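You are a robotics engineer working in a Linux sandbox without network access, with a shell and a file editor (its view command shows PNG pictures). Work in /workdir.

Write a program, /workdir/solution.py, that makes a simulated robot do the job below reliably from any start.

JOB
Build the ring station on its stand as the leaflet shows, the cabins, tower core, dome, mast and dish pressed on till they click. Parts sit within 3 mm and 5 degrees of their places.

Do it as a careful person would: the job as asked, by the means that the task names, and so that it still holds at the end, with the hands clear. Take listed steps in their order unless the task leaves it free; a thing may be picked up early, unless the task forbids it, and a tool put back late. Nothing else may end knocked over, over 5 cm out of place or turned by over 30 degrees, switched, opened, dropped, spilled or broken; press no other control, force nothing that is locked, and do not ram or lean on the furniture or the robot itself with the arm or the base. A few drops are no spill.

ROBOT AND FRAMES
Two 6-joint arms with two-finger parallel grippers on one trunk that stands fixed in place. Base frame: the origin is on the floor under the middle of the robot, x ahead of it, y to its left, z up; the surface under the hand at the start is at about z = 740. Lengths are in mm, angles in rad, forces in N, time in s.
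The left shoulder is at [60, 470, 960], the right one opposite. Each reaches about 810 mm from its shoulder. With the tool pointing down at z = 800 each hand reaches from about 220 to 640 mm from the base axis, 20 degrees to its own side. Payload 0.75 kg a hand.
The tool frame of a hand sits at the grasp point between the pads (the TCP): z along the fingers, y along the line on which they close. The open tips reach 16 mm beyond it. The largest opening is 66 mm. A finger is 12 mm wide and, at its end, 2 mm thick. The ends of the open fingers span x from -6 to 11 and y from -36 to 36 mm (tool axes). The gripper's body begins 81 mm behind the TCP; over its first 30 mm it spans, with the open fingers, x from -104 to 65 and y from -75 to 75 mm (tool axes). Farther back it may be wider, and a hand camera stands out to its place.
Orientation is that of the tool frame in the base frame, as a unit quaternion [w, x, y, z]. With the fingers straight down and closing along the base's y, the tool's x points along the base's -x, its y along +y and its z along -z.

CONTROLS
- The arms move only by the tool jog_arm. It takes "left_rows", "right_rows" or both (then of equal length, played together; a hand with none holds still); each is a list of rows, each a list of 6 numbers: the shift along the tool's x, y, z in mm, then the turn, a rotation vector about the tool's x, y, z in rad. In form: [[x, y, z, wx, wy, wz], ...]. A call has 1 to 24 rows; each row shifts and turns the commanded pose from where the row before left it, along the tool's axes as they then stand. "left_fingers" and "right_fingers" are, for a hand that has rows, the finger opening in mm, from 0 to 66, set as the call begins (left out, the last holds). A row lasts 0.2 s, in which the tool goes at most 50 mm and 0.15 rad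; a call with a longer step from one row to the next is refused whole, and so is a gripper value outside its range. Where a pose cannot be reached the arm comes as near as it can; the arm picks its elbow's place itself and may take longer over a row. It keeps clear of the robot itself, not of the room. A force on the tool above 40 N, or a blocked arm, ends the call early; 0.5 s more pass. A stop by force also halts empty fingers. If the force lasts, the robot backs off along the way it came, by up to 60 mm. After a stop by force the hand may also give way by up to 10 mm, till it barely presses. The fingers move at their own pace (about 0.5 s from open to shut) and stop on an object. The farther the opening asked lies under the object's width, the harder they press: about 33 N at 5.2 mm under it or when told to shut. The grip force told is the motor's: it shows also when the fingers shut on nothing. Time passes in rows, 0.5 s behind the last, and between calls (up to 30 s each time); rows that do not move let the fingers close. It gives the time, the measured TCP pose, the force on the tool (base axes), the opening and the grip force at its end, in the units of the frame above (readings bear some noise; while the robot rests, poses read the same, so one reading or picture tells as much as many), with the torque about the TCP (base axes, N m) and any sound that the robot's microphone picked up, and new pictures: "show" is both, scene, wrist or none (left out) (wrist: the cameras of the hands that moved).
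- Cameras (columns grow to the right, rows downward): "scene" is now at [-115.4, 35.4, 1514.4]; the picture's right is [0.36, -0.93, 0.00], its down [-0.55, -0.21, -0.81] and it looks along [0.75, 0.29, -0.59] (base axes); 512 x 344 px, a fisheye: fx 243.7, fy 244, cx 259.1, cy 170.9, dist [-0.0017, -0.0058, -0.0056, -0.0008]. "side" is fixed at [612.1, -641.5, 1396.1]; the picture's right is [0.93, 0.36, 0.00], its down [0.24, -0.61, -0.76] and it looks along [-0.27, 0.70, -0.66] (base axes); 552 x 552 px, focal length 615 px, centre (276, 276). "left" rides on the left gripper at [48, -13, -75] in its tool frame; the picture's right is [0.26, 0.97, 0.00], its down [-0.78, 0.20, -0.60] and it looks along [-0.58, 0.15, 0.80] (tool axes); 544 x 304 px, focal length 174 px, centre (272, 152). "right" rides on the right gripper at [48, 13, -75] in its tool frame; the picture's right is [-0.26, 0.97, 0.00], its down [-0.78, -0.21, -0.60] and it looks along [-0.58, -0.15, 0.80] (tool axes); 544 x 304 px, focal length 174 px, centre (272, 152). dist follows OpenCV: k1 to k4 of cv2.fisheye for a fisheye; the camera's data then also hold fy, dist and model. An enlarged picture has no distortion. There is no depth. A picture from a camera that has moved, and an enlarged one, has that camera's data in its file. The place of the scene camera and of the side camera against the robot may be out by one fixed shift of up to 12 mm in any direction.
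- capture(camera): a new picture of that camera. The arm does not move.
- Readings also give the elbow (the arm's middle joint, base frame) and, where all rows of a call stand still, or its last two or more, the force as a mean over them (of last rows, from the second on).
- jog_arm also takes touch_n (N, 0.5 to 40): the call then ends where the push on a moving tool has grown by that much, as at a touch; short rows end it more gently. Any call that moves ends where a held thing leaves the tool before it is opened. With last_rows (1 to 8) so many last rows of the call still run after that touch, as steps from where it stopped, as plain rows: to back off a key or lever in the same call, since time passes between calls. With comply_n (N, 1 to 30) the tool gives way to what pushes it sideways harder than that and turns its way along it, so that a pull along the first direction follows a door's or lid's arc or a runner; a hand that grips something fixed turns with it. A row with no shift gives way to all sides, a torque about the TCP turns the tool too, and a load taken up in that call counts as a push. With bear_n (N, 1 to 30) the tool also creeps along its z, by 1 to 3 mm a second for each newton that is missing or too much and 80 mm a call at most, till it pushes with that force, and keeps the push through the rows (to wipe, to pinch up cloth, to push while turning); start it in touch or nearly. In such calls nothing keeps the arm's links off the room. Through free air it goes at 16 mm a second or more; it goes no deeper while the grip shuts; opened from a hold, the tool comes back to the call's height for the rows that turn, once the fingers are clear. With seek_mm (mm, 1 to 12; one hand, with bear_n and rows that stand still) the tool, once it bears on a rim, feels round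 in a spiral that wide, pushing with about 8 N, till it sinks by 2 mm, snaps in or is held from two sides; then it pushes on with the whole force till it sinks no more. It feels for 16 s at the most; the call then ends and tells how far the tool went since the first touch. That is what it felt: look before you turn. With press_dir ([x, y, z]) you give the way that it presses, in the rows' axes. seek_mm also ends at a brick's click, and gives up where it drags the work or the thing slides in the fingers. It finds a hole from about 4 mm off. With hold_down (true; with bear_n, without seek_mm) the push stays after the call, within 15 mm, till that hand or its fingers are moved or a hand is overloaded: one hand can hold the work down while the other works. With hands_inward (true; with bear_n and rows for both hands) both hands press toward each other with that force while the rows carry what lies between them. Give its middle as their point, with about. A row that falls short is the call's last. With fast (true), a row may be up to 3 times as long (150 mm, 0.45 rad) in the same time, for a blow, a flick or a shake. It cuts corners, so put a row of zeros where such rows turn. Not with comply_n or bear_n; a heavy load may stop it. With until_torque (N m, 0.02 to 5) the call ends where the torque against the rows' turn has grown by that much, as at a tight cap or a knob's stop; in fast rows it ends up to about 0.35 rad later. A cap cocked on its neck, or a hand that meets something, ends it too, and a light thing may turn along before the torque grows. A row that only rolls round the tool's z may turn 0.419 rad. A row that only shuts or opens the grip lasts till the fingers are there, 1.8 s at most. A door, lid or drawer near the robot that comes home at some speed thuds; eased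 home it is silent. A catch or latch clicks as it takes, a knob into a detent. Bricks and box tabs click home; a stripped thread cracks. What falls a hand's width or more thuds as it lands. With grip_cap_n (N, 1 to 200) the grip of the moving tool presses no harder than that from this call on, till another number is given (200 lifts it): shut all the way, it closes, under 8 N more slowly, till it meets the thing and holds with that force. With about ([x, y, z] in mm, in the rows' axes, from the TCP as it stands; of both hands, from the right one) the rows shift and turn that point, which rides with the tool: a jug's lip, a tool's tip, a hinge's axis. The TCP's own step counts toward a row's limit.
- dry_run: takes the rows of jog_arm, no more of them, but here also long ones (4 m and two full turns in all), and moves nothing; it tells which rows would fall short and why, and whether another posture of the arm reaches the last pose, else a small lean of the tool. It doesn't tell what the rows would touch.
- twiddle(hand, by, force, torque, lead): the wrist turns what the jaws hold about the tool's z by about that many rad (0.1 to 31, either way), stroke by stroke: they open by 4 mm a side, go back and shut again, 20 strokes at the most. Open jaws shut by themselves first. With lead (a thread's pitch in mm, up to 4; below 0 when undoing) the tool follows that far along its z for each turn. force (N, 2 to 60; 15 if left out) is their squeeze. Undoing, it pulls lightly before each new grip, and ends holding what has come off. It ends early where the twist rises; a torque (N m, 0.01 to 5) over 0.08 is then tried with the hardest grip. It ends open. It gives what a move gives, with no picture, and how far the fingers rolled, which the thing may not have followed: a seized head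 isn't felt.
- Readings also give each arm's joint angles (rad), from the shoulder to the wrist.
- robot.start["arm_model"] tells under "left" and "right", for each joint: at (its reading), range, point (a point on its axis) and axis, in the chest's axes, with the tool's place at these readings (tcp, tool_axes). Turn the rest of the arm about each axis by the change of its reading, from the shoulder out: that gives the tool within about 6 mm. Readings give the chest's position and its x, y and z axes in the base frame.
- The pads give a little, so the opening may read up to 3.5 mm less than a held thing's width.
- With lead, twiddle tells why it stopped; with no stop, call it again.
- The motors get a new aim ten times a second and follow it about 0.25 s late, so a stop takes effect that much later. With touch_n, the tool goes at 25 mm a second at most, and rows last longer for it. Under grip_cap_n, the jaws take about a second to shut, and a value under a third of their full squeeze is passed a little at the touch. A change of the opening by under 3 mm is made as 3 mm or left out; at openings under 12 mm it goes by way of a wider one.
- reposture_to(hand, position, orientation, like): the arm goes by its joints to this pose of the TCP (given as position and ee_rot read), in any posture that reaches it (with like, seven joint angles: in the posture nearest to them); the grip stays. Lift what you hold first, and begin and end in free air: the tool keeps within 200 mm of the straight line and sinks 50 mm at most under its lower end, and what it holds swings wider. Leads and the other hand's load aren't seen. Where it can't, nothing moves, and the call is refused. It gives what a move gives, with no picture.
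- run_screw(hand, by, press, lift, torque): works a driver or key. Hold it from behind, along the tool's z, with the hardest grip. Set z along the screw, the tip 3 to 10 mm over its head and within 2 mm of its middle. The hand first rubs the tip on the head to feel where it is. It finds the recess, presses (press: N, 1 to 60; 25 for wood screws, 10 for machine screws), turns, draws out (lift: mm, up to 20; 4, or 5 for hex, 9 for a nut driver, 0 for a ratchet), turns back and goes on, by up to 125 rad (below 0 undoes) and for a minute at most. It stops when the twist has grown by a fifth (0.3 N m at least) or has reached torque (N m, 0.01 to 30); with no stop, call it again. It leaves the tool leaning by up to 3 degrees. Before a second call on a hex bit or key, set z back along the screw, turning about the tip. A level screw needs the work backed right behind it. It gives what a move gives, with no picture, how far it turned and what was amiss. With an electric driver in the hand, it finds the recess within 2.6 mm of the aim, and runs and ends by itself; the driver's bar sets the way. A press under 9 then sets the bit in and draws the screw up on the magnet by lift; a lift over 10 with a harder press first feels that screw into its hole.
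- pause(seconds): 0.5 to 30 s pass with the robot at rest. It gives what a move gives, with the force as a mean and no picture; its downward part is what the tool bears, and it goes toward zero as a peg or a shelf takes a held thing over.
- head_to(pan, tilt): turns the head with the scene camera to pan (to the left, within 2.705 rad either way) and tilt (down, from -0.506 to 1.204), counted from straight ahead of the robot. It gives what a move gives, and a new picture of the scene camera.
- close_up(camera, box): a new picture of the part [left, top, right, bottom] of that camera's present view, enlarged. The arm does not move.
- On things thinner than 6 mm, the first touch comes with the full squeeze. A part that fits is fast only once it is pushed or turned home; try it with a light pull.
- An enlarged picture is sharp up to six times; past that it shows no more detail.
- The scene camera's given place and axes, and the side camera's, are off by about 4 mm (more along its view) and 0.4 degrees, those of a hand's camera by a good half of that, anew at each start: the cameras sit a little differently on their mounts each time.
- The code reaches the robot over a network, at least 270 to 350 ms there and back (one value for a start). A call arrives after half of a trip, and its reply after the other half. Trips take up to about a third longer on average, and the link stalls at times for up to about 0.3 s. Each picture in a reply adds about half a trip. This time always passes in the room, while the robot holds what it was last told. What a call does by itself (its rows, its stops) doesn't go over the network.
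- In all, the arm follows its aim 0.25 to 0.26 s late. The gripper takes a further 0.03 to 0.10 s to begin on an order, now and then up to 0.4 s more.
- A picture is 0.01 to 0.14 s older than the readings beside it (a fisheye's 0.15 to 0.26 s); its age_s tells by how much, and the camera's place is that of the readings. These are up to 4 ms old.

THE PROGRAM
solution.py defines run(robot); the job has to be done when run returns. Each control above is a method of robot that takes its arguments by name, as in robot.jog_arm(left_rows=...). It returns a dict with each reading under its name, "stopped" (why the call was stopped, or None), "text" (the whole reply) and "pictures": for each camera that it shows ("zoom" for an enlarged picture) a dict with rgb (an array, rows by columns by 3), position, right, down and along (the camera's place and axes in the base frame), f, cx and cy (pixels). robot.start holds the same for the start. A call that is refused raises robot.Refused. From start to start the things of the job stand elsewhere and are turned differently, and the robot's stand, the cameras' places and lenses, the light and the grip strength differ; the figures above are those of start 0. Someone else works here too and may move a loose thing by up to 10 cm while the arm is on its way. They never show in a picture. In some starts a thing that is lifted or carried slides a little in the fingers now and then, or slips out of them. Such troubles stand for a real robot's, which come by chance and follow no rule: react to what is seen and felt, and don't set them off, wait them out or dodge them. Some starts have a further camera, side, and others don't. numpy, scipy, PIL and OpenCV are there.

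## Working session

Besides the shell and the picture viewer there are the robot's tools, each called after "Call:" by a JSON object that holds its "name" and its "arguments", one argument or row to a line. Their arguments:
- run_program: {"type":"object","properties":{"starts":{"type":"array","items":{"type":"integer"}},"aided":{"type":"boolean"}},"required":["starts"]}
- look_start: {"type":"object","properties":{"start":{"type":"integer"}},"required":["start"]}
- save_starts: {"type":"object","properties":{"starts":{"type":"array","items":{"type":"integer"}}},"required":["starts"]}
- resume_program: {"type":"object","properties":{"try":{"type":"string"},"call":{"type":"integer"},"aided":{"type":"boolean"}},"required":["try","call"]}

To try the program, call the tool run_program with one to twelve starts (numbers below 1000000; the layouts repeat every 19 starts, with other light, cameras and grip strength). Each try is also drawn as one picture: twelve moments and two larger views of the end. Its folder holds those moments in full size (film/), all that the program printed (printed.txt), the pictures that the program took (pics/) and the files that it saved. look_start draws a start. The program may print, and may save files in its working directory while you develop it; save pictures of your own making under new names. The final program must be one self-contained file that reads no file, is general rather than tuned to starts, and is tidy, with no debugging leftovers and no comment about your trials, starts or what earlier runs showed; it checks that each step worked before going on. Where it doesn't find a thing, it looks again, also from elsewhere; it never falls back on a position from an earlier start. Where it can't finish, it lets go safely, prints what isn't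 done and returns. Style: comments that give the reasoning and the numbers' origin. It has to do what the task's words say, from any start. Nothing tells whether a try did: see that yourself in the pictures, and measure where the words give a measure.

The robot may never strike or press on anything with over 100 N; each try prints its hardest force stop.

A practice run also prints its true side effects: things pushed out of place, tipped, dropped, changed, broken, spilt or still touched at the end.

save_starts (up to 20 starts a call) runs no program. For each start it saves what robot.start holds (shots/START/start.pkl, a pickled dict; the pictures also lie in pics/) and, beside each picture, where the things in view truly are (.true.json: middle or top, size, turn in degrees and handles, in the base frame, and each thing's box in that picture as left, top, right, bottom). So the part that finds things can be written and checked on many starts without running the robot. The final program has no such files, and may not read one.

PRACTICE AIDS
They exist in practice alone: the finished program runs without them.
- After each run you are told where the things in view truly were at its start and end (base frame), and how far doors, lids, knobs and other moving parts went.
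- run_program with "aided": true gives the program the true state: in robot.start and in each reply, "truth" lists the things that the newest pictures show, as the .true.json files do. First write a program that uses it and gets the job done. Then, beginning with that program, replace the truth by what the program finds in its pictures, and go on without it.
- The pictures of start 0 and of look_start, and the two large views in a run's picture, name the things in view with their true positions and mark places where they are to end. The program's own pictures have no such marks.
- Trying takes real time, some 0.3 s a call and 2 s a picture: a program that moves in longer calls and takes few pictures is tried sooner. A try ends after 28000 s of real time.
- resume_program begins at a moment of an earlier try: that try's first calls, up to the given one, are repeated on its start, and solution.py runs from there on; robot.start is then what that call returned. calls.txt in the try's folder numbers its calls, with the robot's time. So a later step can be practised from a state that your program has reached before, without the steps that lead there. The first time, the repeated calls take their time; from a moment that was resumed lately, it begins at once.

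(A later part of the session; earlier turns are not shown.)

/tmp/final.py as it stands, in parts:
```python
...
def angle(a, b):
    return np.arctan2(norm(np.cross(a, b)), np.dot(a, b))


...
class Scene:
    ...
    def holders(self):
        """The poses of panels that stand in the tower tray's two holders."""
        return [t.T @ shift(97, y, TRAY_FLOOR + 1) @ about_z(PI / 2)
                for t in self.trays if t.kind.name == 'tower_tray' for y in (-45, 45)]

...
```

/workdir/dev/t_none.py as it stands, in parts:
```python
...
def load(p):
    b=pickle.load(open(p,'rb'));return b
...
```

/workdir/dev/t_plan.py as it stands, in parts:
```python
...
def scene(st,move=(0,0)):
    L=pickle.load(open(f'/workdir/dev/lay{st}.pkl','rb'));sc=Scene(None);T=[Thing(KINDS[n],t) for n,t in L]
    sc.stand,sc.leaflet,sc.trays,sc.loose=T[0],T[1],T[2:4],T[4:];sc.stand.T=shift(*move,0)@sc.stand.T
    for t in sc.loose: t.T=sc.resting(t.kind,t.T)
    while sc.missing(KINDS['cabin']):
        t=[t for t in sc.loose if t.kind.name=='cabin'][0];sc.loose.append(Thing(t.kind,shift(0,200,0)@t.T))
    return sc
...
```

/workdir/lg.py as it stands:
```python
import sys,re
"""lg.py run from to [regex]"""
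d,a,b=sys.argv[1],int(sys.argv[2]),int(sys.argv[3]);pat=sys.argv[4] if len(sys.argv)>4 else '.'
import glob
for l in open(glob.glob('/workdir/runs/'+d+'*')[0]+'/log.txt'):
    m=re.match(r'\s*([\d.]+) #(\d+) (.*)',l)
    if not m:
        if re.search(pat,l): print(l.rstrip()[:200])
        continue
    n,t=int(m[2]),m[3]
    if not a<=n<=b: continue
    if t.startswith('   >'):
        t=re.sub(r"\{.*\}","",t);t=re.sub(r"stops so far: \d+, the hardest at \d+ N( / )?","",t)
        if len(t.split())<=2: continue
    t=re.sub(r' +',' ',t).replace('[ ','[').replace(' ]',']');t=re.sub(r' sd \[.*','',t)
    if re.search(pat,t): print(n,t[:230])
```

```bash
cd /workdir; grep -v '#DEBUG' src/f_plan.py
```

```text
from e_scene import *

# ---------------------------------------------------------------------------------------------
# Planning: which hand takes which part how, so that it can also put it in its place
# ---------------------------------------------------------------------------------------------

# The hand in the tool's frame. A finger's sections: z, x from and to, y from and to (outward from its pad).
FINGER = np.array([[-81, -19, 19, 8, 28], [-58, -19, 25, 8, 29], [-48, -19, 23, 8, 29], [-37, -19.5, 19.5, 4.9, 24.2],
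                   [15.6, -2, 9, 0, 2.6]])
# Its body, wrist, camera housing and camera, each as its least and its greatest corner.
BOXES = np.array([[(-36, -75, -111), (36, 75, -81)], [(-42, -50, -230), (42, 50, -111)],
                  [(-106, -24, -135), (-36, 24, -88)], [(36, -27, -105), (66, 27, -68)]], float)
CORNERS = np.array([[(b[i, 0], b[j, 1], b[k, 2]) for i in (0, 1) for j in (0, 1) for k in (0, 1)] for b in BOXES]).reshape(-1, 3)
BODY_ROOM = 5.      # the body keeps this much more room than the fingertips, being farther from where the camera aims
PLAY = 4.           # room between each open finger and the part as the hand comes down
RELEASE = 3.        # and as it lets go
SIGHT = unit(TIP - (48, 0, -75))        # from the hand's camera to its fingertips


def hand_gap(P, narrow, wide):
    """About how far the nearest of the points (tool frame) is from the hand, while it opens from narrow to wide."""
    gap = 50.
    x, y, z = P[(np.abs(P[:, 0]) < 50) & (P[:, 2] > -81) & (P[:, 2] < 60)].T
    if len(x):
        x0, x1, y0, y1 = (np.interp(z, FINGER[:, 0], FINGER[:, k]) for k in range(1, 5))
        gap = np.max([x0 - x, x - x1, y0 + narrow / 2 - np.abs(y), np.abs(y) - y1 - wide / 2, z - 15.6], 0).min()
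    P = P[P[:, 2] < -30]
    for low, high in BOXES if len(P) else ():
        gap = min(gap, np.maximum(low - P, P - high).max(1).min() - BODY_ROOM)
    return gap


def tightness(gap, least=-1.):
    return np.inf if gap < least else max(0, 2.5 - gap) ** 2 / 2


class Space:
    """Everything that a hand or a carried part could run into, as points."""

    def __init__(self, scene, *without):
        self.scene = scene
        things = [scene.stand, scene.leaflet] + scene.trays + scene.loose + scene.built
        if scene.missing(KINDS['panel']):       # a panel that was overlooked would be the worst thing to run into
            things += [Thing(KINDS['panel'], H) for H in scene.holders()] * (scene.due() is not KINDS['panel'])
        P = np.concatenate([t.points() for t in things if t and t not in without])
        self.P = P[P[:, 2] > TABLE + TRAY_FLOOR + 1.5]
        self.tree, self.from_above = cKDTree(self.P), cKDTree(self.P[:, :2])
        self.coarse = self.P[np.unique(np.round(self.P / 8), axis=0, return_index=True)[1]]

    def gap(self, T, narrow, wide, fine=True):
        """The room round a hand at T: to things, and to the table or tray under it."""
        near = self.P[np.abs(self.P - T[:3, 3]).max(1) < 70] if fine else self.P[:0]
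        gap = hand_gap(carry(inv(T), np.r_[near, self.coarse]), narrow, wide)
        tips = carry(T, [(x, y, 15.6) for x in (-2, 9) for y in (-wide / 2 - 2, wide / 2 + 2)])
        body = carry(T, CORNERS)
        return min(gap, (tips[:, 2] - self.scene.floor(tips)).min() + 1.5, body[:, 2].min() - TABLE - TRAY_FLOOR - BODY_ROOM)

    def part_gap(self, kind, T):
        return self.tree.query(carry(T, kind.skin[::5]), distance_upper_bound=40)[0].min()

    def crowding(self, kind, T):
        """What it costs to lower a part to T and lift it again. The ring overhangs, so the room counts as seen from above."""
        return 2 * tightness(self.from_above.query(carry(T, kind.skin[::5])[:, :2], distance_upper_bound=40)[0].min() / 7, 1)

    def cost(self, T, width, opening, least, way_out):
        """What it costs to have the hand come down to T and go up again, open round a part.

        Under the ring it comes in along its fingers and leaves by way_out, and must not have the ring between them."""
        gap, steps = np.inf, np.outer((0, 12, 35), UP)
        if way_out.any():
            width, steps = 0, [*np.outer((0, 20, 45, 75), -T[:3, 2]), 10 * UP + way_out / 2, 10 * UP + way_out, 35 * UP + way_out]
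        for step in steps:
            gap = min(gap, self.gap(shift(*step) @ T, width + 1, opening))
            if gap < least:
                break
        return tightness(gap, least)


class Grasp:
    """G is the tool's pose in the part's frame.

    A skewed grasp comes in turned by skew, and the closing fingers swing the part round to match."""

    def __init__(self, G, width, cost, middle=None, skew=np.eye(4), play=PLAY):
        self.G, self.width, self.cost, self.middle = G, width, cost, middle
        self.skew, self.opening = skew, min(width + 2 * play, 66)

    def varied(self, R, yaw, roll, lift, play):
        """For a part that lies as R says: skewed, less deep, or with the fingers opened less."""
        up = R[2, :3]
        skew = pose(turn(yaw * up) @ turn(roll * np.cross(self.G[:3, 1], up)), self.middle) @ shift(*-self.middle)
        new = Grasp(self.G, self.width, self.cost + 2 + 10 * yaw ** 2 + 40 * roll ** 2 + (lift > 0) + (play < PLAY),
                    self.middle, skew, play + 12 * abs(yaw) + 4 * abs(roll))
        tips = [(x, side * (new.opening / 2 + 2.4), 15.6) for x in (-1.1, 8.4) for side in (1, -1)]
        new.G = shift(*up * max(lift, 1.2 - carry(R @ skew @ self.G, tips)[:, 2].min())) @ self.G
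        return new


def leaning(pinch, down, leans):
    """The tool's poses for a pinch, either way round, as it leans about the closing line from pointing down."""
    middle, line, _, depth, _ = pinch
    for y in (np.array(line, float), -np.array(line, float)):
        z = unit(down - (down @ y) * y)
        for lean in leans:
            yield lean, pose(np.c_[np.cross(y, z), y, z], middle) @ about_y(lean) @ shift(*depth * UP - TIP)


def spares(kind, G, width):
    """Whether the hand at G keeps clear of the part that it is to take."""
    return hand_gap(carry(inv(G), kind.skin), width + 2 * PLAY, 66) > 0


@lru_cache(None)
def grasps(kind, rest):
    """The ways to hold a part that lies so, by the pinches that are level."""
    R, out = kind.rests[rest], []
    up = R[2, :3]
    for pinch in (p for p in kind.pinches if abs(up @ p[1]) < .2):
        middle, _, width, depth, cost = pinch
        for lean, G in leaning(pinch, -up, rad(np.arange(-91, 92, 7))):
            # The fingertips' lower corner stays a millimetre above the floor.
            lift = max(0, 1.2 - carry(R @ G, [(-1.1, 0, 15.6), (8.4, 0, 15.6)])[:, 2].min())
            G = shift(*lift * up) @ G
            if carry(R @ G, CORNERS)[:, 2].min() > BODY_ROOM + 2 and lift < depth - .3 and spares(kind, G, width):
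                out.append(Grasp(G, width, cost + (lean / .8) ** 2 + 2 * (lift / depth) ** 2, np.array(middle, float)))
    return out


@lru_cache(None)
def all_grasps(kind):
    """For a part that lies anyhow: each pinch from every side."""
    return [Grasp(G, p[2], p[4] + 1) for p in kind.pinches
            for _, G in leaning(p, np.roll(p[1], 1), rad(np.arange(0, 360, 12))) if spares(kind, G, p[2])]


@lru_cache(None)
def awkward_grasps(kind, rest, changes, free):
    """Grasps for a part that is hemmed in or barely in reach, with so many changes each. Only a free part can swing."""
    R, out = kind.rests[rest], []
    upright = abs(R[2, 2]) > .99
    yaws = (0, -.3, .3, -.6, .6) if free and not (kind.symmetry == ROUND and upright) else (0,)
    plain = sorted(grasps(kind, rest), key=lambda g: g.cost)[:120 // changes ** 2]
    for yaw, roll, lift, play in product(yaws, (0, -.12, .12, -.22, .22) if free else (0,), (0, 3.5), (PLAY, 2)):
        if (yaw != 0) + (roll != 0) + (lift != 0) + (play != PLAY) == changes:
            out += [g.varied(R, yaw, roll, lift, play) for g in plain if not yaw or g.width < 30]      # a wider part jams instead
    # A round part on its side has to be gripped beyond its axis.
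    least = 1.2 if kind.symmetry == ROUND and not upright else -1
    return [g for g in out if (g.middle - carry(g.G, TIP)) @ R[2, :3] > least]


def tips_on(lean):
    """The tool's pose with the fingertips on the origin: by their ends or, leaning, by their lower corners."""
    return DOWN @ about_y(lean) @ shift(*np.sign(lean) * np.array([4., 0, 0]) - TIP)


@lru_cache(None)
def presses(kind):
    """The ways to set the fingertips on top of a part that stands as built."""
    height, opening = kind.top
    options = [Grasp(shift(0, 0, height) @ tips_on(lean), opening, 4 * lean * lean) for lean in rad(np.arange(-48, 49, 8))]
    return [g for g in options if hand_gap(carry(inv(shift(0, 0, 2) @ g.G), kind.skin), opening, opening) > 0]


def release_opening(T, width, tips_over):
    """A part that is to tip over needs room to fall between the fingers, unless it lies on one of them."""
    return 66 if tips_over and abs(T[2, 1]) < .3 else width + 2 * RELEASE


def on_edge(kind, grasp):
    """The least tilted pose in which a hand with that grasp can set a part on the table, so that it tips onto its underside.

    Up to 73 degrees its weight lies on that side. A part held off its middle would swing meanwhile."""
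    G, by_faces = grasp.G, abs(grasp.G[2, 1]) > .9
    if by_faces or norm(np.cross(carry(G, TIP) - kind.middle, G[:3, 1])) < 10:
        tips = carry(G, [TIP + (x, y * (grasp.width / 2 + RELEASE + 3), 0) for x in (-6, 6) for y in (-1, 1)])
        for tilt in rad([0, 25, -25, 45, -45, 55, -55, 65, -65, 73, -73]):
            T = pose(turn(tilt * unit(np.cross(G[:3, 2], UP) if by_faces else G[:3, 1]))) @ shift(*-kind.middle)
            T = shift(0, 0, -carry(T, np.r_[kind.skin, tips] if by_faces else kind.skin)[:, 2].min()) @ T
            if carry(T @ G, CORNERS)[:, 2].min() > BODY_ROOM + TRAY_FLOOR + 2:
                return T


class Choices:
    """One hand's poses for each grasp (rows) of a part at each of some poses (columns), with their costs.

    Reach is costed for all at once. Room is slow to reckon, so it is added only where a plan would use it."""

    def __init__(self, arm, space, grasps, poses, least=-1., above=0., picking=False, way_out=np.zeros(3)):
        self.space, self.grasps, self.poses, self.least, self.way_out = space, grasps, poses, least, way_out
        self.arm, self.openings = arm, [g.opening if picking else g.width + 2 * RELEASE for g in grasps]
        self.tools = poses @ np.reshape([g.skew @ g.G if picking else g.G for g in grasps], (-1, 1, 4, 4))
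        strain = arm.strain(self.tools)
        if above:
            strain = np.maximum(strain, arm.strain(shift(0, 0, above) @ self.tools))
        # The camera judges distance least well, so it should look down on the part rather than across.
        lean, slant = (np.arccos(np.clip(-self.tools[..., 2, :3] @ line, -1, 1)) for line in (UP, SIGHT))
        self.costs = strain + .5 * lean ** 2 + (2.5 if above else .7) * slant ** 2
        if picking:      # a hand that is already over the part had better not turn far
            near = norm(arm.tool()[:3, 3] - poses[0][:3, 3]) < 200
            self.costs += (1.5 if near else .1) * np.abs(arm.joints_for(self.tools) - arm.q)[..., 3:].max(-1)
        self.known = np.zeros(self.costs.shape, bool)

    def shun_long_ways(self):
        """For a hand that holds the part already: every further swing is a chance to lose it."""
        if self.arm.held:
            self.costs += 3 * np.abs(self.arm.joints_for(self.tools) - self.arm.q).max(-1)
        return self

    def confirm(self, b, k):
        """True if that cost was final already."""
        if self.known[b, k]:
            return True
        self.known[b, k] = True
        self.costs[b, k] += self.space.cost(self.tools[b, k], self.grasps[b].width, self.openings[b], self.least, self.way_out)
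        return False

    def best(self):
        """The final cost and the column of each grasp's best pose."""
        for b, row in enumerate(self.costs):
            while np.isfinite(row.min()) and not self.confirm(b, row.argmin()):
                pass
        return self.costs.min(1), self.costs.argmin(1)

    def winner(self, own):
        """The least cost of all, with each grasp's own added, and its row and column."""
        while self.costs.size:
            total = self.costs + np.reshape(own, (-1, 1))
            b, k = np.unravel_index(total.argmin(), total.shape)
            if np.isinf(total[b, k]) or self.confirm(b, k):
                return total[b, k], b, k
        return np.inf, 0, 0


class Plan:
    """arm takes thing, which lies at source, by grasp and brings it to target: into its place, or else onto the table.

    A grasp of no width drags the thing instead; source and target are then those of the spot that it touches."""

    def __init__(self, cost, arm, thing, grasp, source, target, place):
        self.cost, self.arm, self.thing, self.grasp = cost, arm, thing, grasp
        self.source, self.target, self.place = source, target, place

    @property
    def tool(self):
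        """The hand's pose for taking the thing."""
        return self.source @ self.grasp.skew @ self.grasp.G


def cheapest(plans):
    return min((p for p in plans if p and np.isfinite(p.cost)), key=lambda p: p.cost, default=None)


# The rests that a part may be set down in, with their costs, if not only its first. A round part on its side may roll.
RELAY_RESTS = {'core': {1: 0, 0: 2}, 'panel': {1: 0}, 'cabin': {0: 0, 1: 2}}
ONE_WAY_UP = ('segment', 'deck', 'dome', 'dish')       # the flat parts, which can be fitted only from lying right way up


class Planner:
    def __init__(self, scene, arms):
        self.scene, self.arms = scene, arms
        self.least = -1.        # the least room round the fingers as they come down on a part
        self.blocked = []       # spots where a part could not be set down

    def picks(self, arm, thing, space):
        """The grasps by which that hand can take the thing, with their costs and the thing's pose for each."""
        rest, poses = thing.kind.lying(thing.T)
        free, out = thing.place is None and not thing.fallen and self.scene.holder_of(thing.kind, thing.T) is None, []
        if norm(thing.centre - arm.shoulder) > STRETCH + HAND + 50:
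            return out
        for changes, enough in ((0, 6), (1, 12), (2, 0)):
            options = awkward_grasps(thing.kind, rest, changes, free) if changes else grasps(thing.kind, rest)
            if thing.fallen and not changes:
                options, poses = options + all_grasps(thing.kind), thing.T @ thing.kind.spins
            costs, columns = Choices(arm, space, options, poses, self.least, picking=True,
                                     way_out=self.scene.way_out(thing)).best()
            out += [(c + g.cost + thing.failures(arm, g), g, poses[k])
                    for c, g, k in zip(costs, options, columns) if np.isfinite(c)]
            out.sort(key=lambda pick: pick[0])
            if out and out[0][0] < enough:
                break
        return out

    def fittings(self, arm, kind, options, places, space):
        poses = np.concatenate([self.scene.stand.T @ place @ kind.spins for place in places])
        return Choices(arm, space, options, poses, least=.5, above=30)

    def direct(self, thing, arms, held=None, instead_of=None):
        """The best way to take the thing and fit it in one go: into an open place, or into that of another part."""
        space, plans = Space(self.scene, thing, instead_of), []
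        places = [instead_of.place] if instead_of else self.scene.open_places(thing.kind)
        for arm in arms:
            picks = held or self.picks(arm, thing, space)
            ends = self.fittings(arm, thing.kind, [p[1] for p in picks], places, space).shun_long_ways()
            cost, b, k = ends.winner([p[0] for p in picks])
            if np.isfinite(cost):
                plans.append(Plan(cost, arm, thing, *picks[b][1:], ends.poses[k], places[k // thing.kind.symmetry]))
        return cheapest(plans)

    def spots(self, thing, rest, space):
        """Poses on bare table or tray where a part might be set down. One that is not due keeps away from those that are."""
        shunned, out = [t.centre[:2] for t in self.scene.loose if t.kind is self.scene.due() is not thing.kind], []
        for spot in product(np.arange(310, 610, 20), np.arange(-480, 391, 20)):
            if (self.scene.inland(spot) > 25 and space.from_above.query(spot)[0] > 16
                    and all(norm(p - spot) > 110 for p in shunned) and all(norm(p - spot) > 50 for p in self.blocked)):
                T = shift(*spot, self.scene.floor((*spot, 0)))
                out += [T @ about_z(k * PI / 12) @ thing.kind.rests[rest] for k in range(24)]
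        return np.reshape(out, (-1, 4, 4))

    def relay_cost(self, thing):
        """Setting a part down and taking it anew; dearer each time, so that it doesn't go on for ever."""
        return 5. + 4 * thing.relays

    def by_relay(self, thing, arms, held=None):
        """The first half of the best way that sets the thing down once, for the other hand or another grasp."""
        kind, space, best = thing.kind, Space(self.scene, thing), None
        firsts = [(arm, held or self.picks(arm, thing, space)[:40]) for arm in arms]
        for rest, extra in RELAY_RESTS.get(kind.name, {0: 0}).items():
            spots, extra = self.spots(thing, rest, space), extra + self.relay_cost(thing)
            same = kind.symmetry if abs(kind.rests[rest][2, 2]) > .99 else 1
            halves = [[], []]
            for arm, picks in firsts:
                if picks and len(spots):
                    choices = Choices(arm, space, [p[1] for p in picks], spots, 1.).shun_long_ways()
                    halves[0].append((choices, np.array([p[0] for p in picks]), picks))
            for arm in self.arms if halves[0] else ():
                options = grasps(kind, rest)
                costs = (self.fittings(arm, kind, options, self.scene.open_places(kind), space).best()[0]
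                         + [g.cost for g in options])
                keep = [b for b in np.argsort(costs)[:25] if np.isfinite(costs[b])]
                if keep:
                    halves[1].append((Choices(arm, space, [options[b] for b in keep], spots, 1.), costs[keep], None))
            if not all(halves):
                continue
            crowding = np.full(len(spots) // same, np.nan)
            members = np.arange(len(spots)).reshape(-1, same, 24 // same).transpose(0, 2, 1).reshape(-1, same)
            for _ in range(1500):
                totals = [np.array([(c.costs + own[:, None]).min(0) for c, own, _ in half]) for half in halves]
                total = extra + sum(t.min(0)[members].min(1) for t in totals) + np.nan_to_num(crowding, nan=0, posinf=np.inf)
                n = total.argmin()
                if not total[n] < (best.cost if best else np.inf):
                    break
                if np.isnan(crowding[n]):
                    for m in np.argsort(total)[:40]:
                        crowding[m] = space.crowding(kind, spots[members[m, 0]])
                    continue
                chosen = []
                for half, t in zip(halves, totals):
                    h, i = np.unravel_index(t[:, members[n]].argmin(), (len(half), same))
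                    choices, own, picks = half[h]
                    chosen.append((choices, (choices.costs[:, members[n, i]] + own).argmin(), members[n, i], picks))
                if all([choices.confirm(b, k) for choices, b, k, _ in chosen]):
                    choices, b, k, picks = chosen[0]
                    best = Plan(total[n], choices.arm, thing, picks[b][1], picks[b][2], spots[k], None)
                    break
        return best

    def by_stand(self, things):
        """With no room on the table within both hands' reach, the stand can serve: a part that doesn't click moves
        on from an easy place to the hard one, and leaves its own to one of the things."""
        plans = []
        for old in self.scene.built:
            plan = old.kind is things[0].kind and not old.kind.clicks and self.direct(old, self.arms)
            after = plan and cheapest(self.direct(t, self.arms, instead_of=old) for t in things)
            if after:
                plan.cost += after.cost + self.relay_cost(old) + 5
                plans.append(plan)
        return cheapest(plans)

    def by_clearing(self, things):
        """Sets down elsewhere a neighbour that keeps the hands from one of the things."""
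        def open_to_hands(thing, *without):
            return any(p[0] < 8 for arm in self.arms for p in self.picks(arm, thing, Space(self.scene, thing, *without)))
        for thing in (t for t in things if not t.fallen and not open_to_hands(t)):
            for other in sorted(self.scene.loose, key=lambda t: norm(t.centre - thing.centre))[1:4]:
                plan = (other.kind is not thing.kind and other.relays < 2 and open_to_hands(thing, other)
                        and self.by_relay(other, self.arms))
                if plan:
                    return plan

    def aside(self, thing, arms, held=None, right_it=False):
        """Sets the thing down wherever there is room, away from where it lay and the nearer the middle the better.

        To right it, the hand takes it leaning far to one side and sets it on its edge leaning far to the other."""
        kind, space, plans = thing.kind, Space(self.scene, thing), []
        rest = 0 if right_it else 1 if kind.name == 'panel' else kind.lying(thing.T)[0]
        spots = self.spots(thing, rest, space)
        middles = spots[:, :3, :3] @ kind.middle + spots[:, :3, 3]
        extra = norm(middles - (380, 0, TABLE), axis=1) / 100 + 9 * (norm(middles - thing.centre, axis=1) < 60) + 30
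        extra += [space.crowding(kind, T) for T in spots]
        for arm in arms:
            picks = [(*p, on_edge(kind, p[1]) if right_it else kind.rests[rest]) for p in held or self.picks(arm, thing, space)]
            picks = [(cost, g, source, inv(kind.rests[rest]) @ T)
                     for cost, g, source, T in picks if T is not None][:40 if right_it else 10]
            widths = [release_opening(kind.rests[rest] @ tilt @ g.G, g.width, right_it) - 2 * RELEASE for _, g, _, tilt in picks]
            choices = Choices(arm, space, [Grasp(tilt @ g.G, width, 0) for (_, g, _, tilt), width in zip(picks, widths)],
                              spots, 1.)
            choices.shun_long_ways().costs += extra
            cost, b, k = choices.winner([p[0] for p in picks])
            if np.isfinite(cost):
                plans.append(Plan(cost, arm, thing, *picks[b][1:3], spots[k] @ picks[b][3], None))
        return cheapest(plans)

    def dragging(self, thing, arms):
        """A part that is too far off to be gripped can still be drawn nearer, by the shut fingertips set on its top."""
        kind, space, points, tops, plans = thing.kind, Space(self.scene, thing), thing.points(), [], []
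        for middle in (carry(thing.T @ spin, pinch[0]) for spin in kind.spins[::6] for pinch in kind.pinches):
            under = points[norm((points - middle)[:, :2], axis=1) < 3, 2]
            tops += [(*middle[:2], under.max())] if len(under) else []
        poses = np.array([shift(*top) @ about_z(k * PI / 12) for top in tops for k in range(24)])
        options = [Grasp(tips_on(lean), 0, 0) for lean in rad([-54, -46, -38, 38, 46, 54])]
        for arm in arms:
            home = (arm.shoulder - thing.centre) * (1, 1, 0)
            steps = [shift(*mm * unit(home)) for mm in range(10, 71, 10)]
            free = next((k for k, step in enumerate(steps) if space.part_gap(kind, step @ thing.T) < 4), len(steps))
            if free > 1 and min(norm((a.shoulder - thing.centre)[:2]) for a in self.arms) > 650:      # nearer, all parts are in reach
                cost, b, k = Choices(arm, space, options, poses, .5, picking=True).winner([30] * len(options))
                plans.append(Plan(cost, arm, thing, options[b], poses[k], steps[free - 1] @ poses[k], None))
        return cheapest(plans)

    def last_resort(self, thing, arms, held=None):
        """Rights a part that lies the wrong way up, or else sets it aside, or at least draws it nearer."""
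        wrong = thing.T[2, 2] < .4 and thing.kind.name in ONE_WAY_UP
        plan = wrong and self.aside(thing, arms, held, True) or self.aside(thing, arms, held)
        return plan if plan or held else self.dragging(thing, arms)

    def move(self, thing, arm):
        """That hand's best move with the thing."""
        best = self.direct(thing, [arm]) if thing.kind is self.scene.due() else None
        if thing.place is None and (best is None or best.cost > self.relay_cost(thing) + 4):
            best = cheapest([best, self.by_relay(thing, [arm])]) or self.last_resort(thing, [arm])
        return best

    def plan(self, things):
        """The best next move toward fitting one of the things, or None. The roundabout ways are tried only if need be."""
        if not things:
            return None
        best = cheapest(self.direct(t, self.arms) for t in things)
        for thing in sorted(things, key=lambda t: len(t.failed)):
            if best is None or best.place is not None and best.cost > self.relay_cost(thing) + 4:
                best = cheapest([best, self.by_relay(thing, self.arms)])
        if best is None or best.cost > 14:
            best = cheapest([best, self.by_stand(things)])
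        return best or self.by_clearing(things) or cheapest(self.last_resort(t, self.arms) for t in things)

    def onward(self, arm, hopeful=True):
        """How to go on with a part in the hand, as it sits there: into its place, or else down somewhere.

        If it has slid too far for that, it is set down as if it had not, and the table pushes it straight."""
        held, thing = arm.held, arm.held.thing
        now = Grasp(inv(held.P), held.width, 0)
        best = hopeful and thing.kind is self.scene.due() and self.direct(thing, [arm], [(0, now, None)])
        for way in (self.by_relay, self.last_resort):
            for grasp in (now, held.grasp):
                best = best or way(thing, [arm], [(0, grasp, None)])
        return best or Plan(0, arm, thing, held.grasp, None, held.source, None)

    def pressing(self, thing):
        """A hand and its pose for pressing on a part that stands on its pegs."""
        space, options = Space(self.scene, thing), presses(thing.kind)
        # On a panel's thin top both fingertips have to stand crosswise, or they slide off.
        poses = np.array([thing.T @ about_z(k * PI / 12)
                          for k in ((5, 6, 7, 17, 18, 19) if thing.kind.name == 'panel' else range(24))])
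        winners = [Choices(arm, space, options, poses, .5, 30).winner([g.cost for g in options]) for arm in self.arms]
        return cheapest(Plan(cost, arm, thing, options[b], None, poses[k], thing.place)
                        for arm, (cost, b, k) in zip(self.arms, winners))
```

```bash
cd /workdir; grep -v '#DEBUG' src/g_job.py
```

```text
from f_plan import *

# ---------------------------------------------------------------------------------------------
# Moving about, and calibrating the arms
# ---------------------------------------------------------------------------------------------

PARKED = {'left': shift(200, 520, 1100) @ DOWN, 'right': shift(200, -560, 1100) @ DOWN}     # out of the head's view
# Ways (mm ahead and up) to shift a stop on a route when the leaflet, a panel or the robot's plate is too near.
DETOURS = [(0, 0), (0, 25), (-25, 0), (25, 0), (0, 50), (-50, 10), (50, 10), (0, 90), (-80, 40), (50, 90), (0, 150), (-120, 80)]
# The expected size of the six joints' offsets (rad) and of the hand's own shift (mm).
OFFSET_SIZE = np.r_[rad([1.5, 1, 1, 3, 2.5, 2.5]), 2.5, 2.5, 3]


class Workplace:
    """The two arms and the scene. One arm works at a time, while the other is parked."""

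    def __init__(self, robot):
        self.robot, self.scene = robot, Scene(robot)
        self.arms = [Arm(robot, 'left'), Arm(robot, 'right')]
        self.sightings, self.stand_poses, self.head_shift = [], [], np.zeros(2)

    def skyline(self):
        """The height that clears the station, wherever it may have been moved to."""
        return TABLE + self.scene.station.ends[..., 2].max() + 15

    def lowest(self, arm, T):
        P = np.r_[CORNERS, [TIP + (0, y, 0) for y in (-arm.opening / 2, arm.opening / 2)]]
        if arm.held:
            P = np.r_[P, carry(arm.held.P, arm.held.kind.skin[::10])]
        return carry(T, P)[:, 2].min()

    def room(self, arm, q, space):
        """The room round a hand and what it holds."""
        T = arm.tool(q)
        gaps = [arm.body_gap(T, q), space.gap(T, 0, 66, False)]
        return min(gaps + [space.part_gap(arm.held.kind, T @ arm.held.P)] if arm.held else gaps)

    def raised(self, arm, q, height, ahead=0):
        """The joint angles q with the hand's lowest point brought to that height; the wrist stays as it is if it can't follow."""
        T = arm.tool(q)
        high = arm.joints_for(arm.within_reach(shift(ahead, 0, height - self.lowest(arm, T)) @ T))
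        if high[4] < LOW[4] or np.abs(high - q)[3:].max() > 1.2:
            high[3:] = q[3:]
        return np.clip(high, LOW, HIGH)

    def route(self, arm, goal):
        """Stops on the way to goal: just over the skyline, so that a part that slips falls little, and round what is higher."""
        space = Space(self.scene)
        heights = [max(self.skyline(), self.lowest(arm, arm.tool(q))) for q in (arm.q, goal)]
        ends = [self.raised(arm, q, height) for q, height in zip((arm.q, goal), heights)]
        step = apart(*map(arm.tool, ends))
        count = int(max(norm(step[:3]) / 40, np.abs(ends[1] - ends[0]).max() / .3)) + 2
        stops = []
        for k, (q, height) in enumerate(zip(np.linspace(*ends, count), np.linspace(*heights, count))):
            options = []
            for ahead, up in DETOURS if 0 < k < count - 1 else DETOURS[:2]:
                stop = self.raised(arm, q, height + up, ahead)
                options.append((min(self.room(arm, stop, space), 18), stop))
                if options[-1][0] == 18:
                    break
            stops.append(max(options, key=lambda o: o[0])[1])
        return stops

    def lift_off(self, arm, least):
        """Straight up to the skyline, and by least mm in any case."""
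        arm.rise(max(least, self.skyline() - self.lowest(arm, arm.tool())), 12)

    def travel(self, arm, T, opening=None):
        for other in self.arms:
            if other is not arm and T is not PARKED[arm.name]:
                self.park(other)
        if opening and not arm.parked and self.scene.stand and Space(self.scene).gap(arm.tool(), arm.opening, opening) < 6:
            self.lift_off(arm, 10)      # the fingers open as the move begins, and would strike the tower
        goal, arm.parked = np.clip(arm.joints_for(arm.within_reach(T)), LOW, HIGH), False
        direct = self.scene.stand is None or not differ(arm.tool(), T, 60, 17)
        arm.follow([goal] if direct else self.route(arm, goal) + [goal], 25 if arm.held else 40, opening)
        arm.command(arm.aim)        # a long run of jogs leaves the command some mm off

    def park(self, arm):
        if not arm.parked:
            self.travel(arm, PARKED[arm.name])
            arm.parked = True

    def withdraw(self, arm):
        """Takes a held part out of the head's view of the stand, but keeps it over a tray in case it slips."""
        spots = [np.array([x, -270 * arm.side]) for x in (380, 440, 500)]
        poses = []
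        for spot in spots:
            yaw = arm.side * np.arctan2(*(spot - arm.shoulder[:2])[::-1])
            T = arm.tool(np.r_[yaw, arm.q[1:]])
            poses.append(shift(*spot - T[:2, 3], self.skyline() + 5 - self.lowest(arm, T)) @ T)
        self.travel(arm, min(poses, key=arm.strain))

    def clear_view(self):
        for arm in self.arms:
            self.withdraw(arm) if arm.held else self.park(arm)

    def lookouts(self, arm, point, near, far, count):
        """Easy poses, clear of everything, from which the hand's camera looks at a point from near to far mm away."""
        dice, space, tools = np.random.default_rng(1), Space(self.scene), []
        sight = arm.eye[:3, :3] @ unit(np.array([0, -.33, 1]))        # above the fingers in the picture
        for _ in range(2500):
            R = turn(np.r_[dice.uniform(-.8, .8, 2), 0]) @ (about_z(dice.uniform(-PI, PI)) @ DOWN)[:3, :3]
            T = pose(R, point - R @ (arm.eye[:3, 3] + sight * dice.uniform(near, far)))
            if (R @ sight)[2] < -.55 and arm.strain(T) < 2:
                if self.lowest(arm, T) > self.skyline() + 30 and space.gap(T, 0, 66, False) > 30:
                    tools.append(T)
                    if len(tools) == count:
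                        break
        return tools

    def scan(self, arm, point):
        """Searches the table round a point from straight above, where the hand's camera sees more than the head's."""
        def camera(T):
            return (T @ arm.eye)[:3, 3]
        tools = self.lookouts(arm, point, 380, 480, 60)
        if tools:
            self.travel(arm, min(tools, key=lambda T: angle(camera(T) - point, UP) + .05 * arm.strain(T)), 66)
            tiles = [arm.picture((u, v, u + 190, v + 106)) for u in (92, 262) for v in (0, 90)]       # all above the fingers
            view = mosaic(tiles, camera(arm.tool())[2] - TABLE)
            self.scene.find_parts(view)

    def look_around(self, point, points, count):
        """About so many pictures that take in the points, by the hands that can get there, from sides well apart."""
        near = max(200, self.skyline() + 80 - point[2])
        choices = [(arm, tools) for arm in self.arms for tools in [self.lookouts(arm, point, near, near + 60, 30)] if tools]
        views, sides = [], [UP]
        for arm, tools in choices:
            ways = [(T @ arm.eye)[:3, 3] - point for T in tools]
            for _ in range(min(count // len(choices), len(tools))):
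                k = np.argmax([min(angle(way, side) for side in sides) - .2 * arm.strain(T) for T, way in zip(tools, ways)])
                sides.append(ways[k])
                self.travel(arm, tools[k], 66)
                views.append(arm.look(points, 1.1))
        return views

    def search_around(self, point):
        """Searches a place from several sides for parts that have fallen there, however they lie."""
        scene, point = self.scene, np.r_[point[:2], TABLE + 35]
        views = self.look_around(point, ball(point, 115), 4) if scene.lacks() else []
        for kind in (k for k in KINDS.values() if len(views) > 1 and scene.missing(k)):
            scene.find_fallen(views, kind, point)

    def viewpoints(self, arm, count):
        """Poses from which to look at the stand, chosen one by one to tell most about the joints' offsets."""
        stand, gains = self.scene.stand.T, []
        tools = self.lookouts(arm, stand[:3, 3] + 45 * UP, 190, 330, 120)
        for T in tools:
            q, S = arm.joints_for(T), inv(T) @ stand
            moved = [inv(arm.tool(q + d[:6]) @ shift(*d[6:9])) @ stand @ shift(*d[9:11], 0) @ about_z(d[11])
                     for d in np.eye(12) * 1e-4]
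            J = np.array([apart(S, M) for M in moved]).T * 1e4
            far = norm(S[:3, 3]) / 200
            gains.append(J.T @ inv(doubt_from(stand, T, .4, .2) + doubt(stand, .3 * far ** 2, .15 * far)) @ J)
        known, chosen = np.diag(np.r_[OFFSET_SIZE, 8, 8, .02] ** -2), []
        for _ in range(min(count, len(tools))):
            k = max(set(range(len(tools))) - set(chosen), key=lambda k: np.linalg.slogdet(known + gains[k])[1])
            known = known + gains[k]
            chosen.append(k)
        route, q = [], arm.q
        while chosen:
            k = min(chosen, key=lambda k: np.abs(arm.joints_for(tools[k]) - q).max())
            chosen.remove(k)
            route.append(tools[k])
            q = arm.joints_for(tools[k])
        return route

    def solve_offsets(self):
        """Least squares over all sightings: each arm's offsets, the head camera's slip, and the stand's poses."""
        def stands(x):
            return [shift(*x[18:20] + d[:2], 0) @ T @ about_z(d[2]) for T, d in zip(self.stand_poses, x[20:].reshape(-1, 3))]

        def misfit(x):
            for arm, part in zip(self.arms, x[:18].reshape(2, 9)):
                arm.offset, arm.reach = part[:6], part[6:]
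            poses = stands(x)
            return np.concatenate([x / size] + [weight @ apart(S, inv(arm.tool(q) @ arm.eye) @ poses[k])
                                                for arm, q, S, weight, k in self.sightings])
        size = np.r_[OFFSET_SIZE, OFFSET_SIZE, 10, 10, np.tile([1.5, 1.5, .01], len(self.stand_poses))]
        x = least_squares(misfit, np.zeros(len(size)), x_scale=size, loss='soft_l1', f_scale=2).x
        misfit(x)
        self.scene.correct_slip(np.r_[x[18:20] - self.head_shift, 0])
        self.head_shift = x[18:20]
        self.scene.move_stand(stands(x)[-1])

    def calibrate(self, arm):
        """Looks at the stand from several sides. If it was moved meanwhile, the views count for nothing."""
        scene, first = self.scene, len(self.sightings)
        scene.move_stand(scene.stand_seen())
        self.stand_poses.append(shift(*-self.head_shift, 0) @ scene.stand.T)
        try:
            for T in self.viewpoints(arm, 7):
                self.travel(arm, T, 66)
                rough = len(self.sightings) - first < 2
                view = arm.look(scene.stand.points(), 1.7 if rough else 1.2)
                cov = doubt_from(scene.stand.T, view.tool, *((8, 3) if rough else (3, 1.5))) + doubt(scene.stand.T, 3, 1)
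                fit = locate(scene.station, view, scene.stand.T, cov, 55 if rough else 25,
                             rad([-8, -4, 0, 4, 8] if rough else [-3, 0, 3]))
                fit = Fit(scene.station, [view], fit.T, cov)
                if fit.match > .55:
                    weight = np.linalg.cholesky(inv(4 * fit.cov + doubt_from(fit.T, view.tool, .4, .2))).T
                    self.sightings.append((arm, view.q, inv(view.camera) @ fit.T, weight, len(self.stand_poses) - 1))
                    self.solve_offsets()
            if len(self.sightings) - first >= 4:
                arm.find_eye()
            self.park(arm)
            moved = apart(shift(*self.head_shift, 0) @ self.stand_poses[-1], scene.stand_seen())
            arm.calibrated = norm(moved[:2]) < 4 and len(self.sightings) - first >= 4
        finally:
            if not arm.calibrated:
                del self.sightings[first:]
                self.solve_offsets()
        if not arm.calibrated:
            raise Trouble(f'the {arm.name} arm is not calibrated')
```

```bash
cd /workdir; python3 lg.py 051_start113 0 2000 'TROUBLE|panel' | cut -c1-200; ls runs/051_start113/*.pkl | tr '\n' ' '; cat dev/t_sc.py; grep -n "except\|Refused" dev/devrun.py
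```

```text
727 == checkpoint panel 13 cpu 98
732 inspect panel match 0.83 n 461 [0.83 0.62 0.62] tilt 1.8
732 pick right panel cost 1.9 lean 28 width 3 skew [0. 0. 0.] [607.59 -273.25 809.32] 
770 placed panel match 0.73 n 454 [0.93 3.93 0.24 1.4 -0.56 0.35]
770 == checkpoint panel 14 cpu 103
776 pick left panel cost 6.4 lean 56 width 32 skew [0. 0. 0.] [500.16 -42.59 856.76] 
811 placed panel match 0.88 n 458 [-0.12 -0.5 0.71 -2.48 0.03 -0.21]
811 == checkpoint panel 14 cpu 110
818 inspect panel match 0.24 n 480 [17.36 2.71 0.28] tilt 0.2
832 fallen [('panel', 0.67, array([607.24, -188.43, 787.41]), 4)] False
832 TROUBLE the panel is not where it was
848 placed panel match 0.69 n 687 [0.12 2.12 0.31 -0.45 0.06 -1.91]
848 == checkpoint panel 14 cpu 135
853 inspect panel match 0.80 n 463 [-1.17 1.55 -0.32] tilt 2.2
853 pick right panel cost 3.0 lean 35 width 3 skew [0. 0. 0.] [607.11 -183.39 812.14] 
892 placed panel match 0.89 n 143 [-0.42 -0.4 -0.06 -0.61 0.48 -0.54]
903 placed panel match 0.63 n 785 [-0.56 0.35 -0.13 0.12 0.69 1.95]
903 placed panel match 0.58 n 581 [-0.03 -0.24 -3.37 0.56 -0.61 4.91]
runs/051_start113/ck123.pkl runs/051_start113/ck161.pkl runs/051_start113/ck202.pkl runs/051_start113/ck232.pkl runs/051_start113/ck289.pkl runs/051_start113/ck332.pkl runs/051_start113/ck373.pkl runs/051_start113/ck400.pkl runs/051_start113/ck444.pkl runs/051_start113/ck476.pkl runs/051_start113/ck512.pkl runs/051_start113/ck554.pkl runs/051_start113/ck605.pkl runs/051_start113/ck648.pkl runs/051_start113/ck689.pkl runs/051_start113/ck727.pkl runs/051_start113/ck770.pkl runs/051_start113/ck81.pkl runs/051_start113/ck811.pkl runs/051_start113/ck848.pkl from dv import *
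import devrun
from h_build import *
for f in sys.argv[1:]:
    b=pickle.load(open(f,'rb'));print(f)
    for t in b.scene.loose: print('  ',t.kind.name,np.round(t.centre),'merit %.2f'%t.merit,'tilt %.0f'%np.degrees(angle(t.T[:3,2],UP)),t.fallen,'inland %.0f'%b.scene.inland(t.centre))
    print('  phantoms',[(t.kind.name,np.round(t.centre)) for t in b.scene.phantoms])
74:    except Stop: pass
75:    except Exception: R.say(traceback.format_exc());print(traceback.format_exc()[-600:])
```

```bash
cd /workdir/dev; python3 - <<'E'
from dv import *
import devrun
from h_build import *
for c in (81,123,289,444,476,512,554,605,648,689,727,770,811):
    b=pickle.load(open(f'/workdir/runs/051_start113/ck{c}.pkl','rb'))
    print(c,[(np.round(t.centre),round(t.merit,2),round(np.degrees(angle(t.T[:3,2],UP)))) for t in b.scene.loose if t.kind.name=='panel'],[np.round(H[:2,3]) for H in b.scene.holders()])
E
cd ..; python3 lg.py 051_start113 725 812 '.' | cut -c1-160 | head -70
```

```text
81 [(array([ 608., -278.,  784.]), np.float64(0.65), 0), (array([ 609., -188.,  784.]), np.float64(0.6), 0)] [array([ 608., -278.]), array([ 609., -188.])]
123 [(array([ 608., -278.,  784.]), np.float64(0.65), 0), (array([ 609., -188.,  784.]), np.float64(0.6), 0)] [array([ 608., -278.]), array([ 609., -188.])]
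289 [(array([ 608., -278.,  784.]), np.float64(0.65), 0), (array([ 609., -188.,  784.]), np.float64(0.6), 0)] [array([ 606., -278.]), array([ 607., -188.])]
444 [(array([ 608., -278.,  784.]), np.float64(0.65), 0), (array([ 609., -188.,  784.]), np.float64(0.6), 0)] [array([ 606., -278.]), array([ 607., -188.])]
476 [(array([ 608., -278.,  784.]), np.float64(0.65), 0), (array([ 609., -188.,  784.]), np.float64(0.6), 0)] [array([ 606., -278.]), array([ 607., -188.])]
512 [(array([ 606., -278.,  784.]), np.float64(0.65), 0), (array([ 569., -200.,  783.]), np.float64(0.6), 0)] [array([ 606., -278.]), array([ 607., -188.])]
554 [(array([ 606., -278.,  784.]), np.float64(0.65), 0), (array([ 569., -200.,  783.]), np.float64(0.6), 0)] [array([ 606., -276.]), array([ 607., -186.])]
605 [(array([ 607., -277.,  784.]), np.float64(0.65), 0), (array([ 569., -200.,  783.]), np.float64(0.6), 0)] [array([ 607., -277.]), array([ 607., -187.])]
648 [(array([ 607., -277.,  784.]), np.float64(0.65), 0), (array([ 569., -200.,  783.]), np.float64(0.6), 0)] [array([ 607., -276.]), array([ 607., -186.])]
689 [(array([ 607., -277.,  784.]), np.float64(0.65), 0), (array([ 569., -200.,  783.]), np.float64(0.6), 0)] [array([ 607., -276.]), array([ 607., -186.])]
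727 [(array([ 607., -277.,  784.]), np.float64(0.65), 0), (array([ 569., -200.,  783.]), np.float64(0.6), 0)] [array([ 608., -277.]), array([ 609., -187.])]
770 [(array([ 569., -200.,  783.]), np.float64(0.6), 0)] [array([ 606., -277.]), array([ 606., -187.])]
811 [(array([ 569., -200.,  783.]), np.float64(0.6), 0)] [array([ 606., -277.]), array([ 606., -187.])]
727 station match 0.69 n 214 [0.21 -0.02 -0.3 -0.11 0.02 0.04]
727 placed dish clicked match 0.84 n 315 [0.27 0.39 1.03 -0.34 0.61 -0.24]
727 == checkpoint panel 13 cpu 98
732 inspect panel match 0.83 n 461 [0.83 0.62 0.62] tilt 1.8
732 pick right panel cost 1.9 lean 28 width 3 skew [0. 0. 0.] [607.59 -273.25 809.32] 
736 second match 0.86 n 432 [-0.31 0.06 -0.39]
741 at grasp [0.85 0.28 1.05 0.23 0.25 0.04] [0. -0.1 1.8]
742 gripped 1.8
744 tray match 0.59 n 288 [2.46 1.17 -0.07 0.19 -0.21 -0.18]
745 held match 0.82 n 180 [-0.01 -0.08 0.73 0.07 -0.16 0.01]
748 held match 0.86 n 180 [0.2 0.11 -0.12 -0.12 0.15 0.03]
749 station match 0.72 n 244 [0.75 0.16 -0.02 0.09 -0.07 0.11]
755 held match 0.86 n 181 [-0.04 -0.18 0.27 0.16 0.04 0.02]
755 station match 0.79 n 126 [-0.16 -0. -0.51 0.01 0.02 -0.08]
755 miss [0.56 0.87 1.43 0.42 -0.23 -0.46]
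759 lined up [0.2 0.38 0.19 0.27 -0.29 -0.06]
760 lowered 13.0 [-0.06 0.5 -12.76 0.19 -0.08 -0.17] [-6.2 -4.9 0.5]
761 lowered 10.5 [0.97 1.17 -10.25 0.47 -0.32 -0.32] [-8.8 -5.9 1.1]
762 lowered 7.5 [0.9 -0.04 -7.97 0.37 -0.33 -0.21] [-3.7 -2.4 2.5]
763 lowered 4.0 [-0.16 0.15 -4.41 0.29 -0.08 -0.22] [3.4 3.4 2.7]
764 lowered 0.5 [0.2 -0.1 -2.59 0.24 -0.05 -0.29] [0.6 1.7 2.8]
765 pushed 5 [0.26 -0.12 0.31 -0.09 -0.01 -0.21] [6.9 4.2 10.6]
766 pressed 4 [0.77 -0.24 0.12 -0.03 -0.15 -0.36] [-4.9 -3. 5.7]
767 relaxed [-0.51 -0.21 0.36 -0.18 -0.06 0.05] [6.6 3.9 6.7]
770 station match 0.79 n 208 [0.37 0.08 -0.06 -0.01 -0.22 -0.06]
770 placed panel match 0.73 n 454 [0.93 3.93 0.24 1.4 -0.56 0.35]
770 == checkpoint panel 14 cpu 103
776 station match 0.59 n 262 [-0.11 0.53 0.13 -0.2 -0.25 -0.41]
776 pick left panel cost 6.4 lean 56 width 32 skew [0. 0. 0.] [500.16 -42.59 856.76] 
779 second match 0.82 n 461 [-1. -0.28 -0.62]
783 at grasp [0.2 -0.23 0.02 0.4 -0.04 0.24] [0.5 -2.5 2.4]
784 gripped 30.9
786 held match 0.81 n 476 [2.2 -0.56 0.95 1.25 1.28 -0.47]
789 held match 0.86 n 477 [0.05 0.06 0.81 -0.28 0.56 0.15]
790 station match 0.64 n 143 [-0.77 -0.04 -0.34 -0.04 -0.08 0.14]
796 held match 0.81 n 476 [0.19 -0. -0.16 -0.04 0.06 0.03]
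796 station match 0.68 n 134 [0.24 0.42 0.08 0.13 -0.08 0.08]
796 miss [0.76 0.4 0.75 0.46 -0.02 0.11]
800 lined up [0.07 -0.07 0.16 0.22 0.04 0.32]
801 lowered 13.0 [0.09 0.81 -13.01 0.43 0.03 0.32] [-2. 4.5 2.3]
802 lowered 10.5 [0.23 0.41 -11.18 0.29 -0.06 0.32] [-2.7 4.5 4.3]
803 lowered 7.5 [-0.47 0.29 -10.29 0.29 0.11 0.29] [-4.3 4.3 5.2]
804 pushed 3 [-0.98 -0.34 -9.25 0.29 0.07 0.09] [-1.2 2.9 6.2]
805 pushed 6 [1.25 -0.35 -1.77 0.07 -0.36 0.01] [1.3 0. 3.5]
806 lowered 0.5 [0.57 -0.3 -0.31 -0.03 -0.45 -0.02] [-0.8 3. 4.3]
807 pressed 4 [0.29 -0.23 -0.24 -0.22 -0.23 0.15] [-3.2 6. 9.7]
808 relaxed [0.19 0.35 -0.15 -0.32 -0.11 0.32] [-3.1 3.9 5.3]
811 station match 0.78 n 163 [0.14 0.09 -0.38 0.02 -0.01 0.01]
811 placed panel match 0.88 n 458 [-0.12 -0.5 0.71 -2.48 0.03 -0.21]
811 == checkpoint panel 14 cpu 110
```

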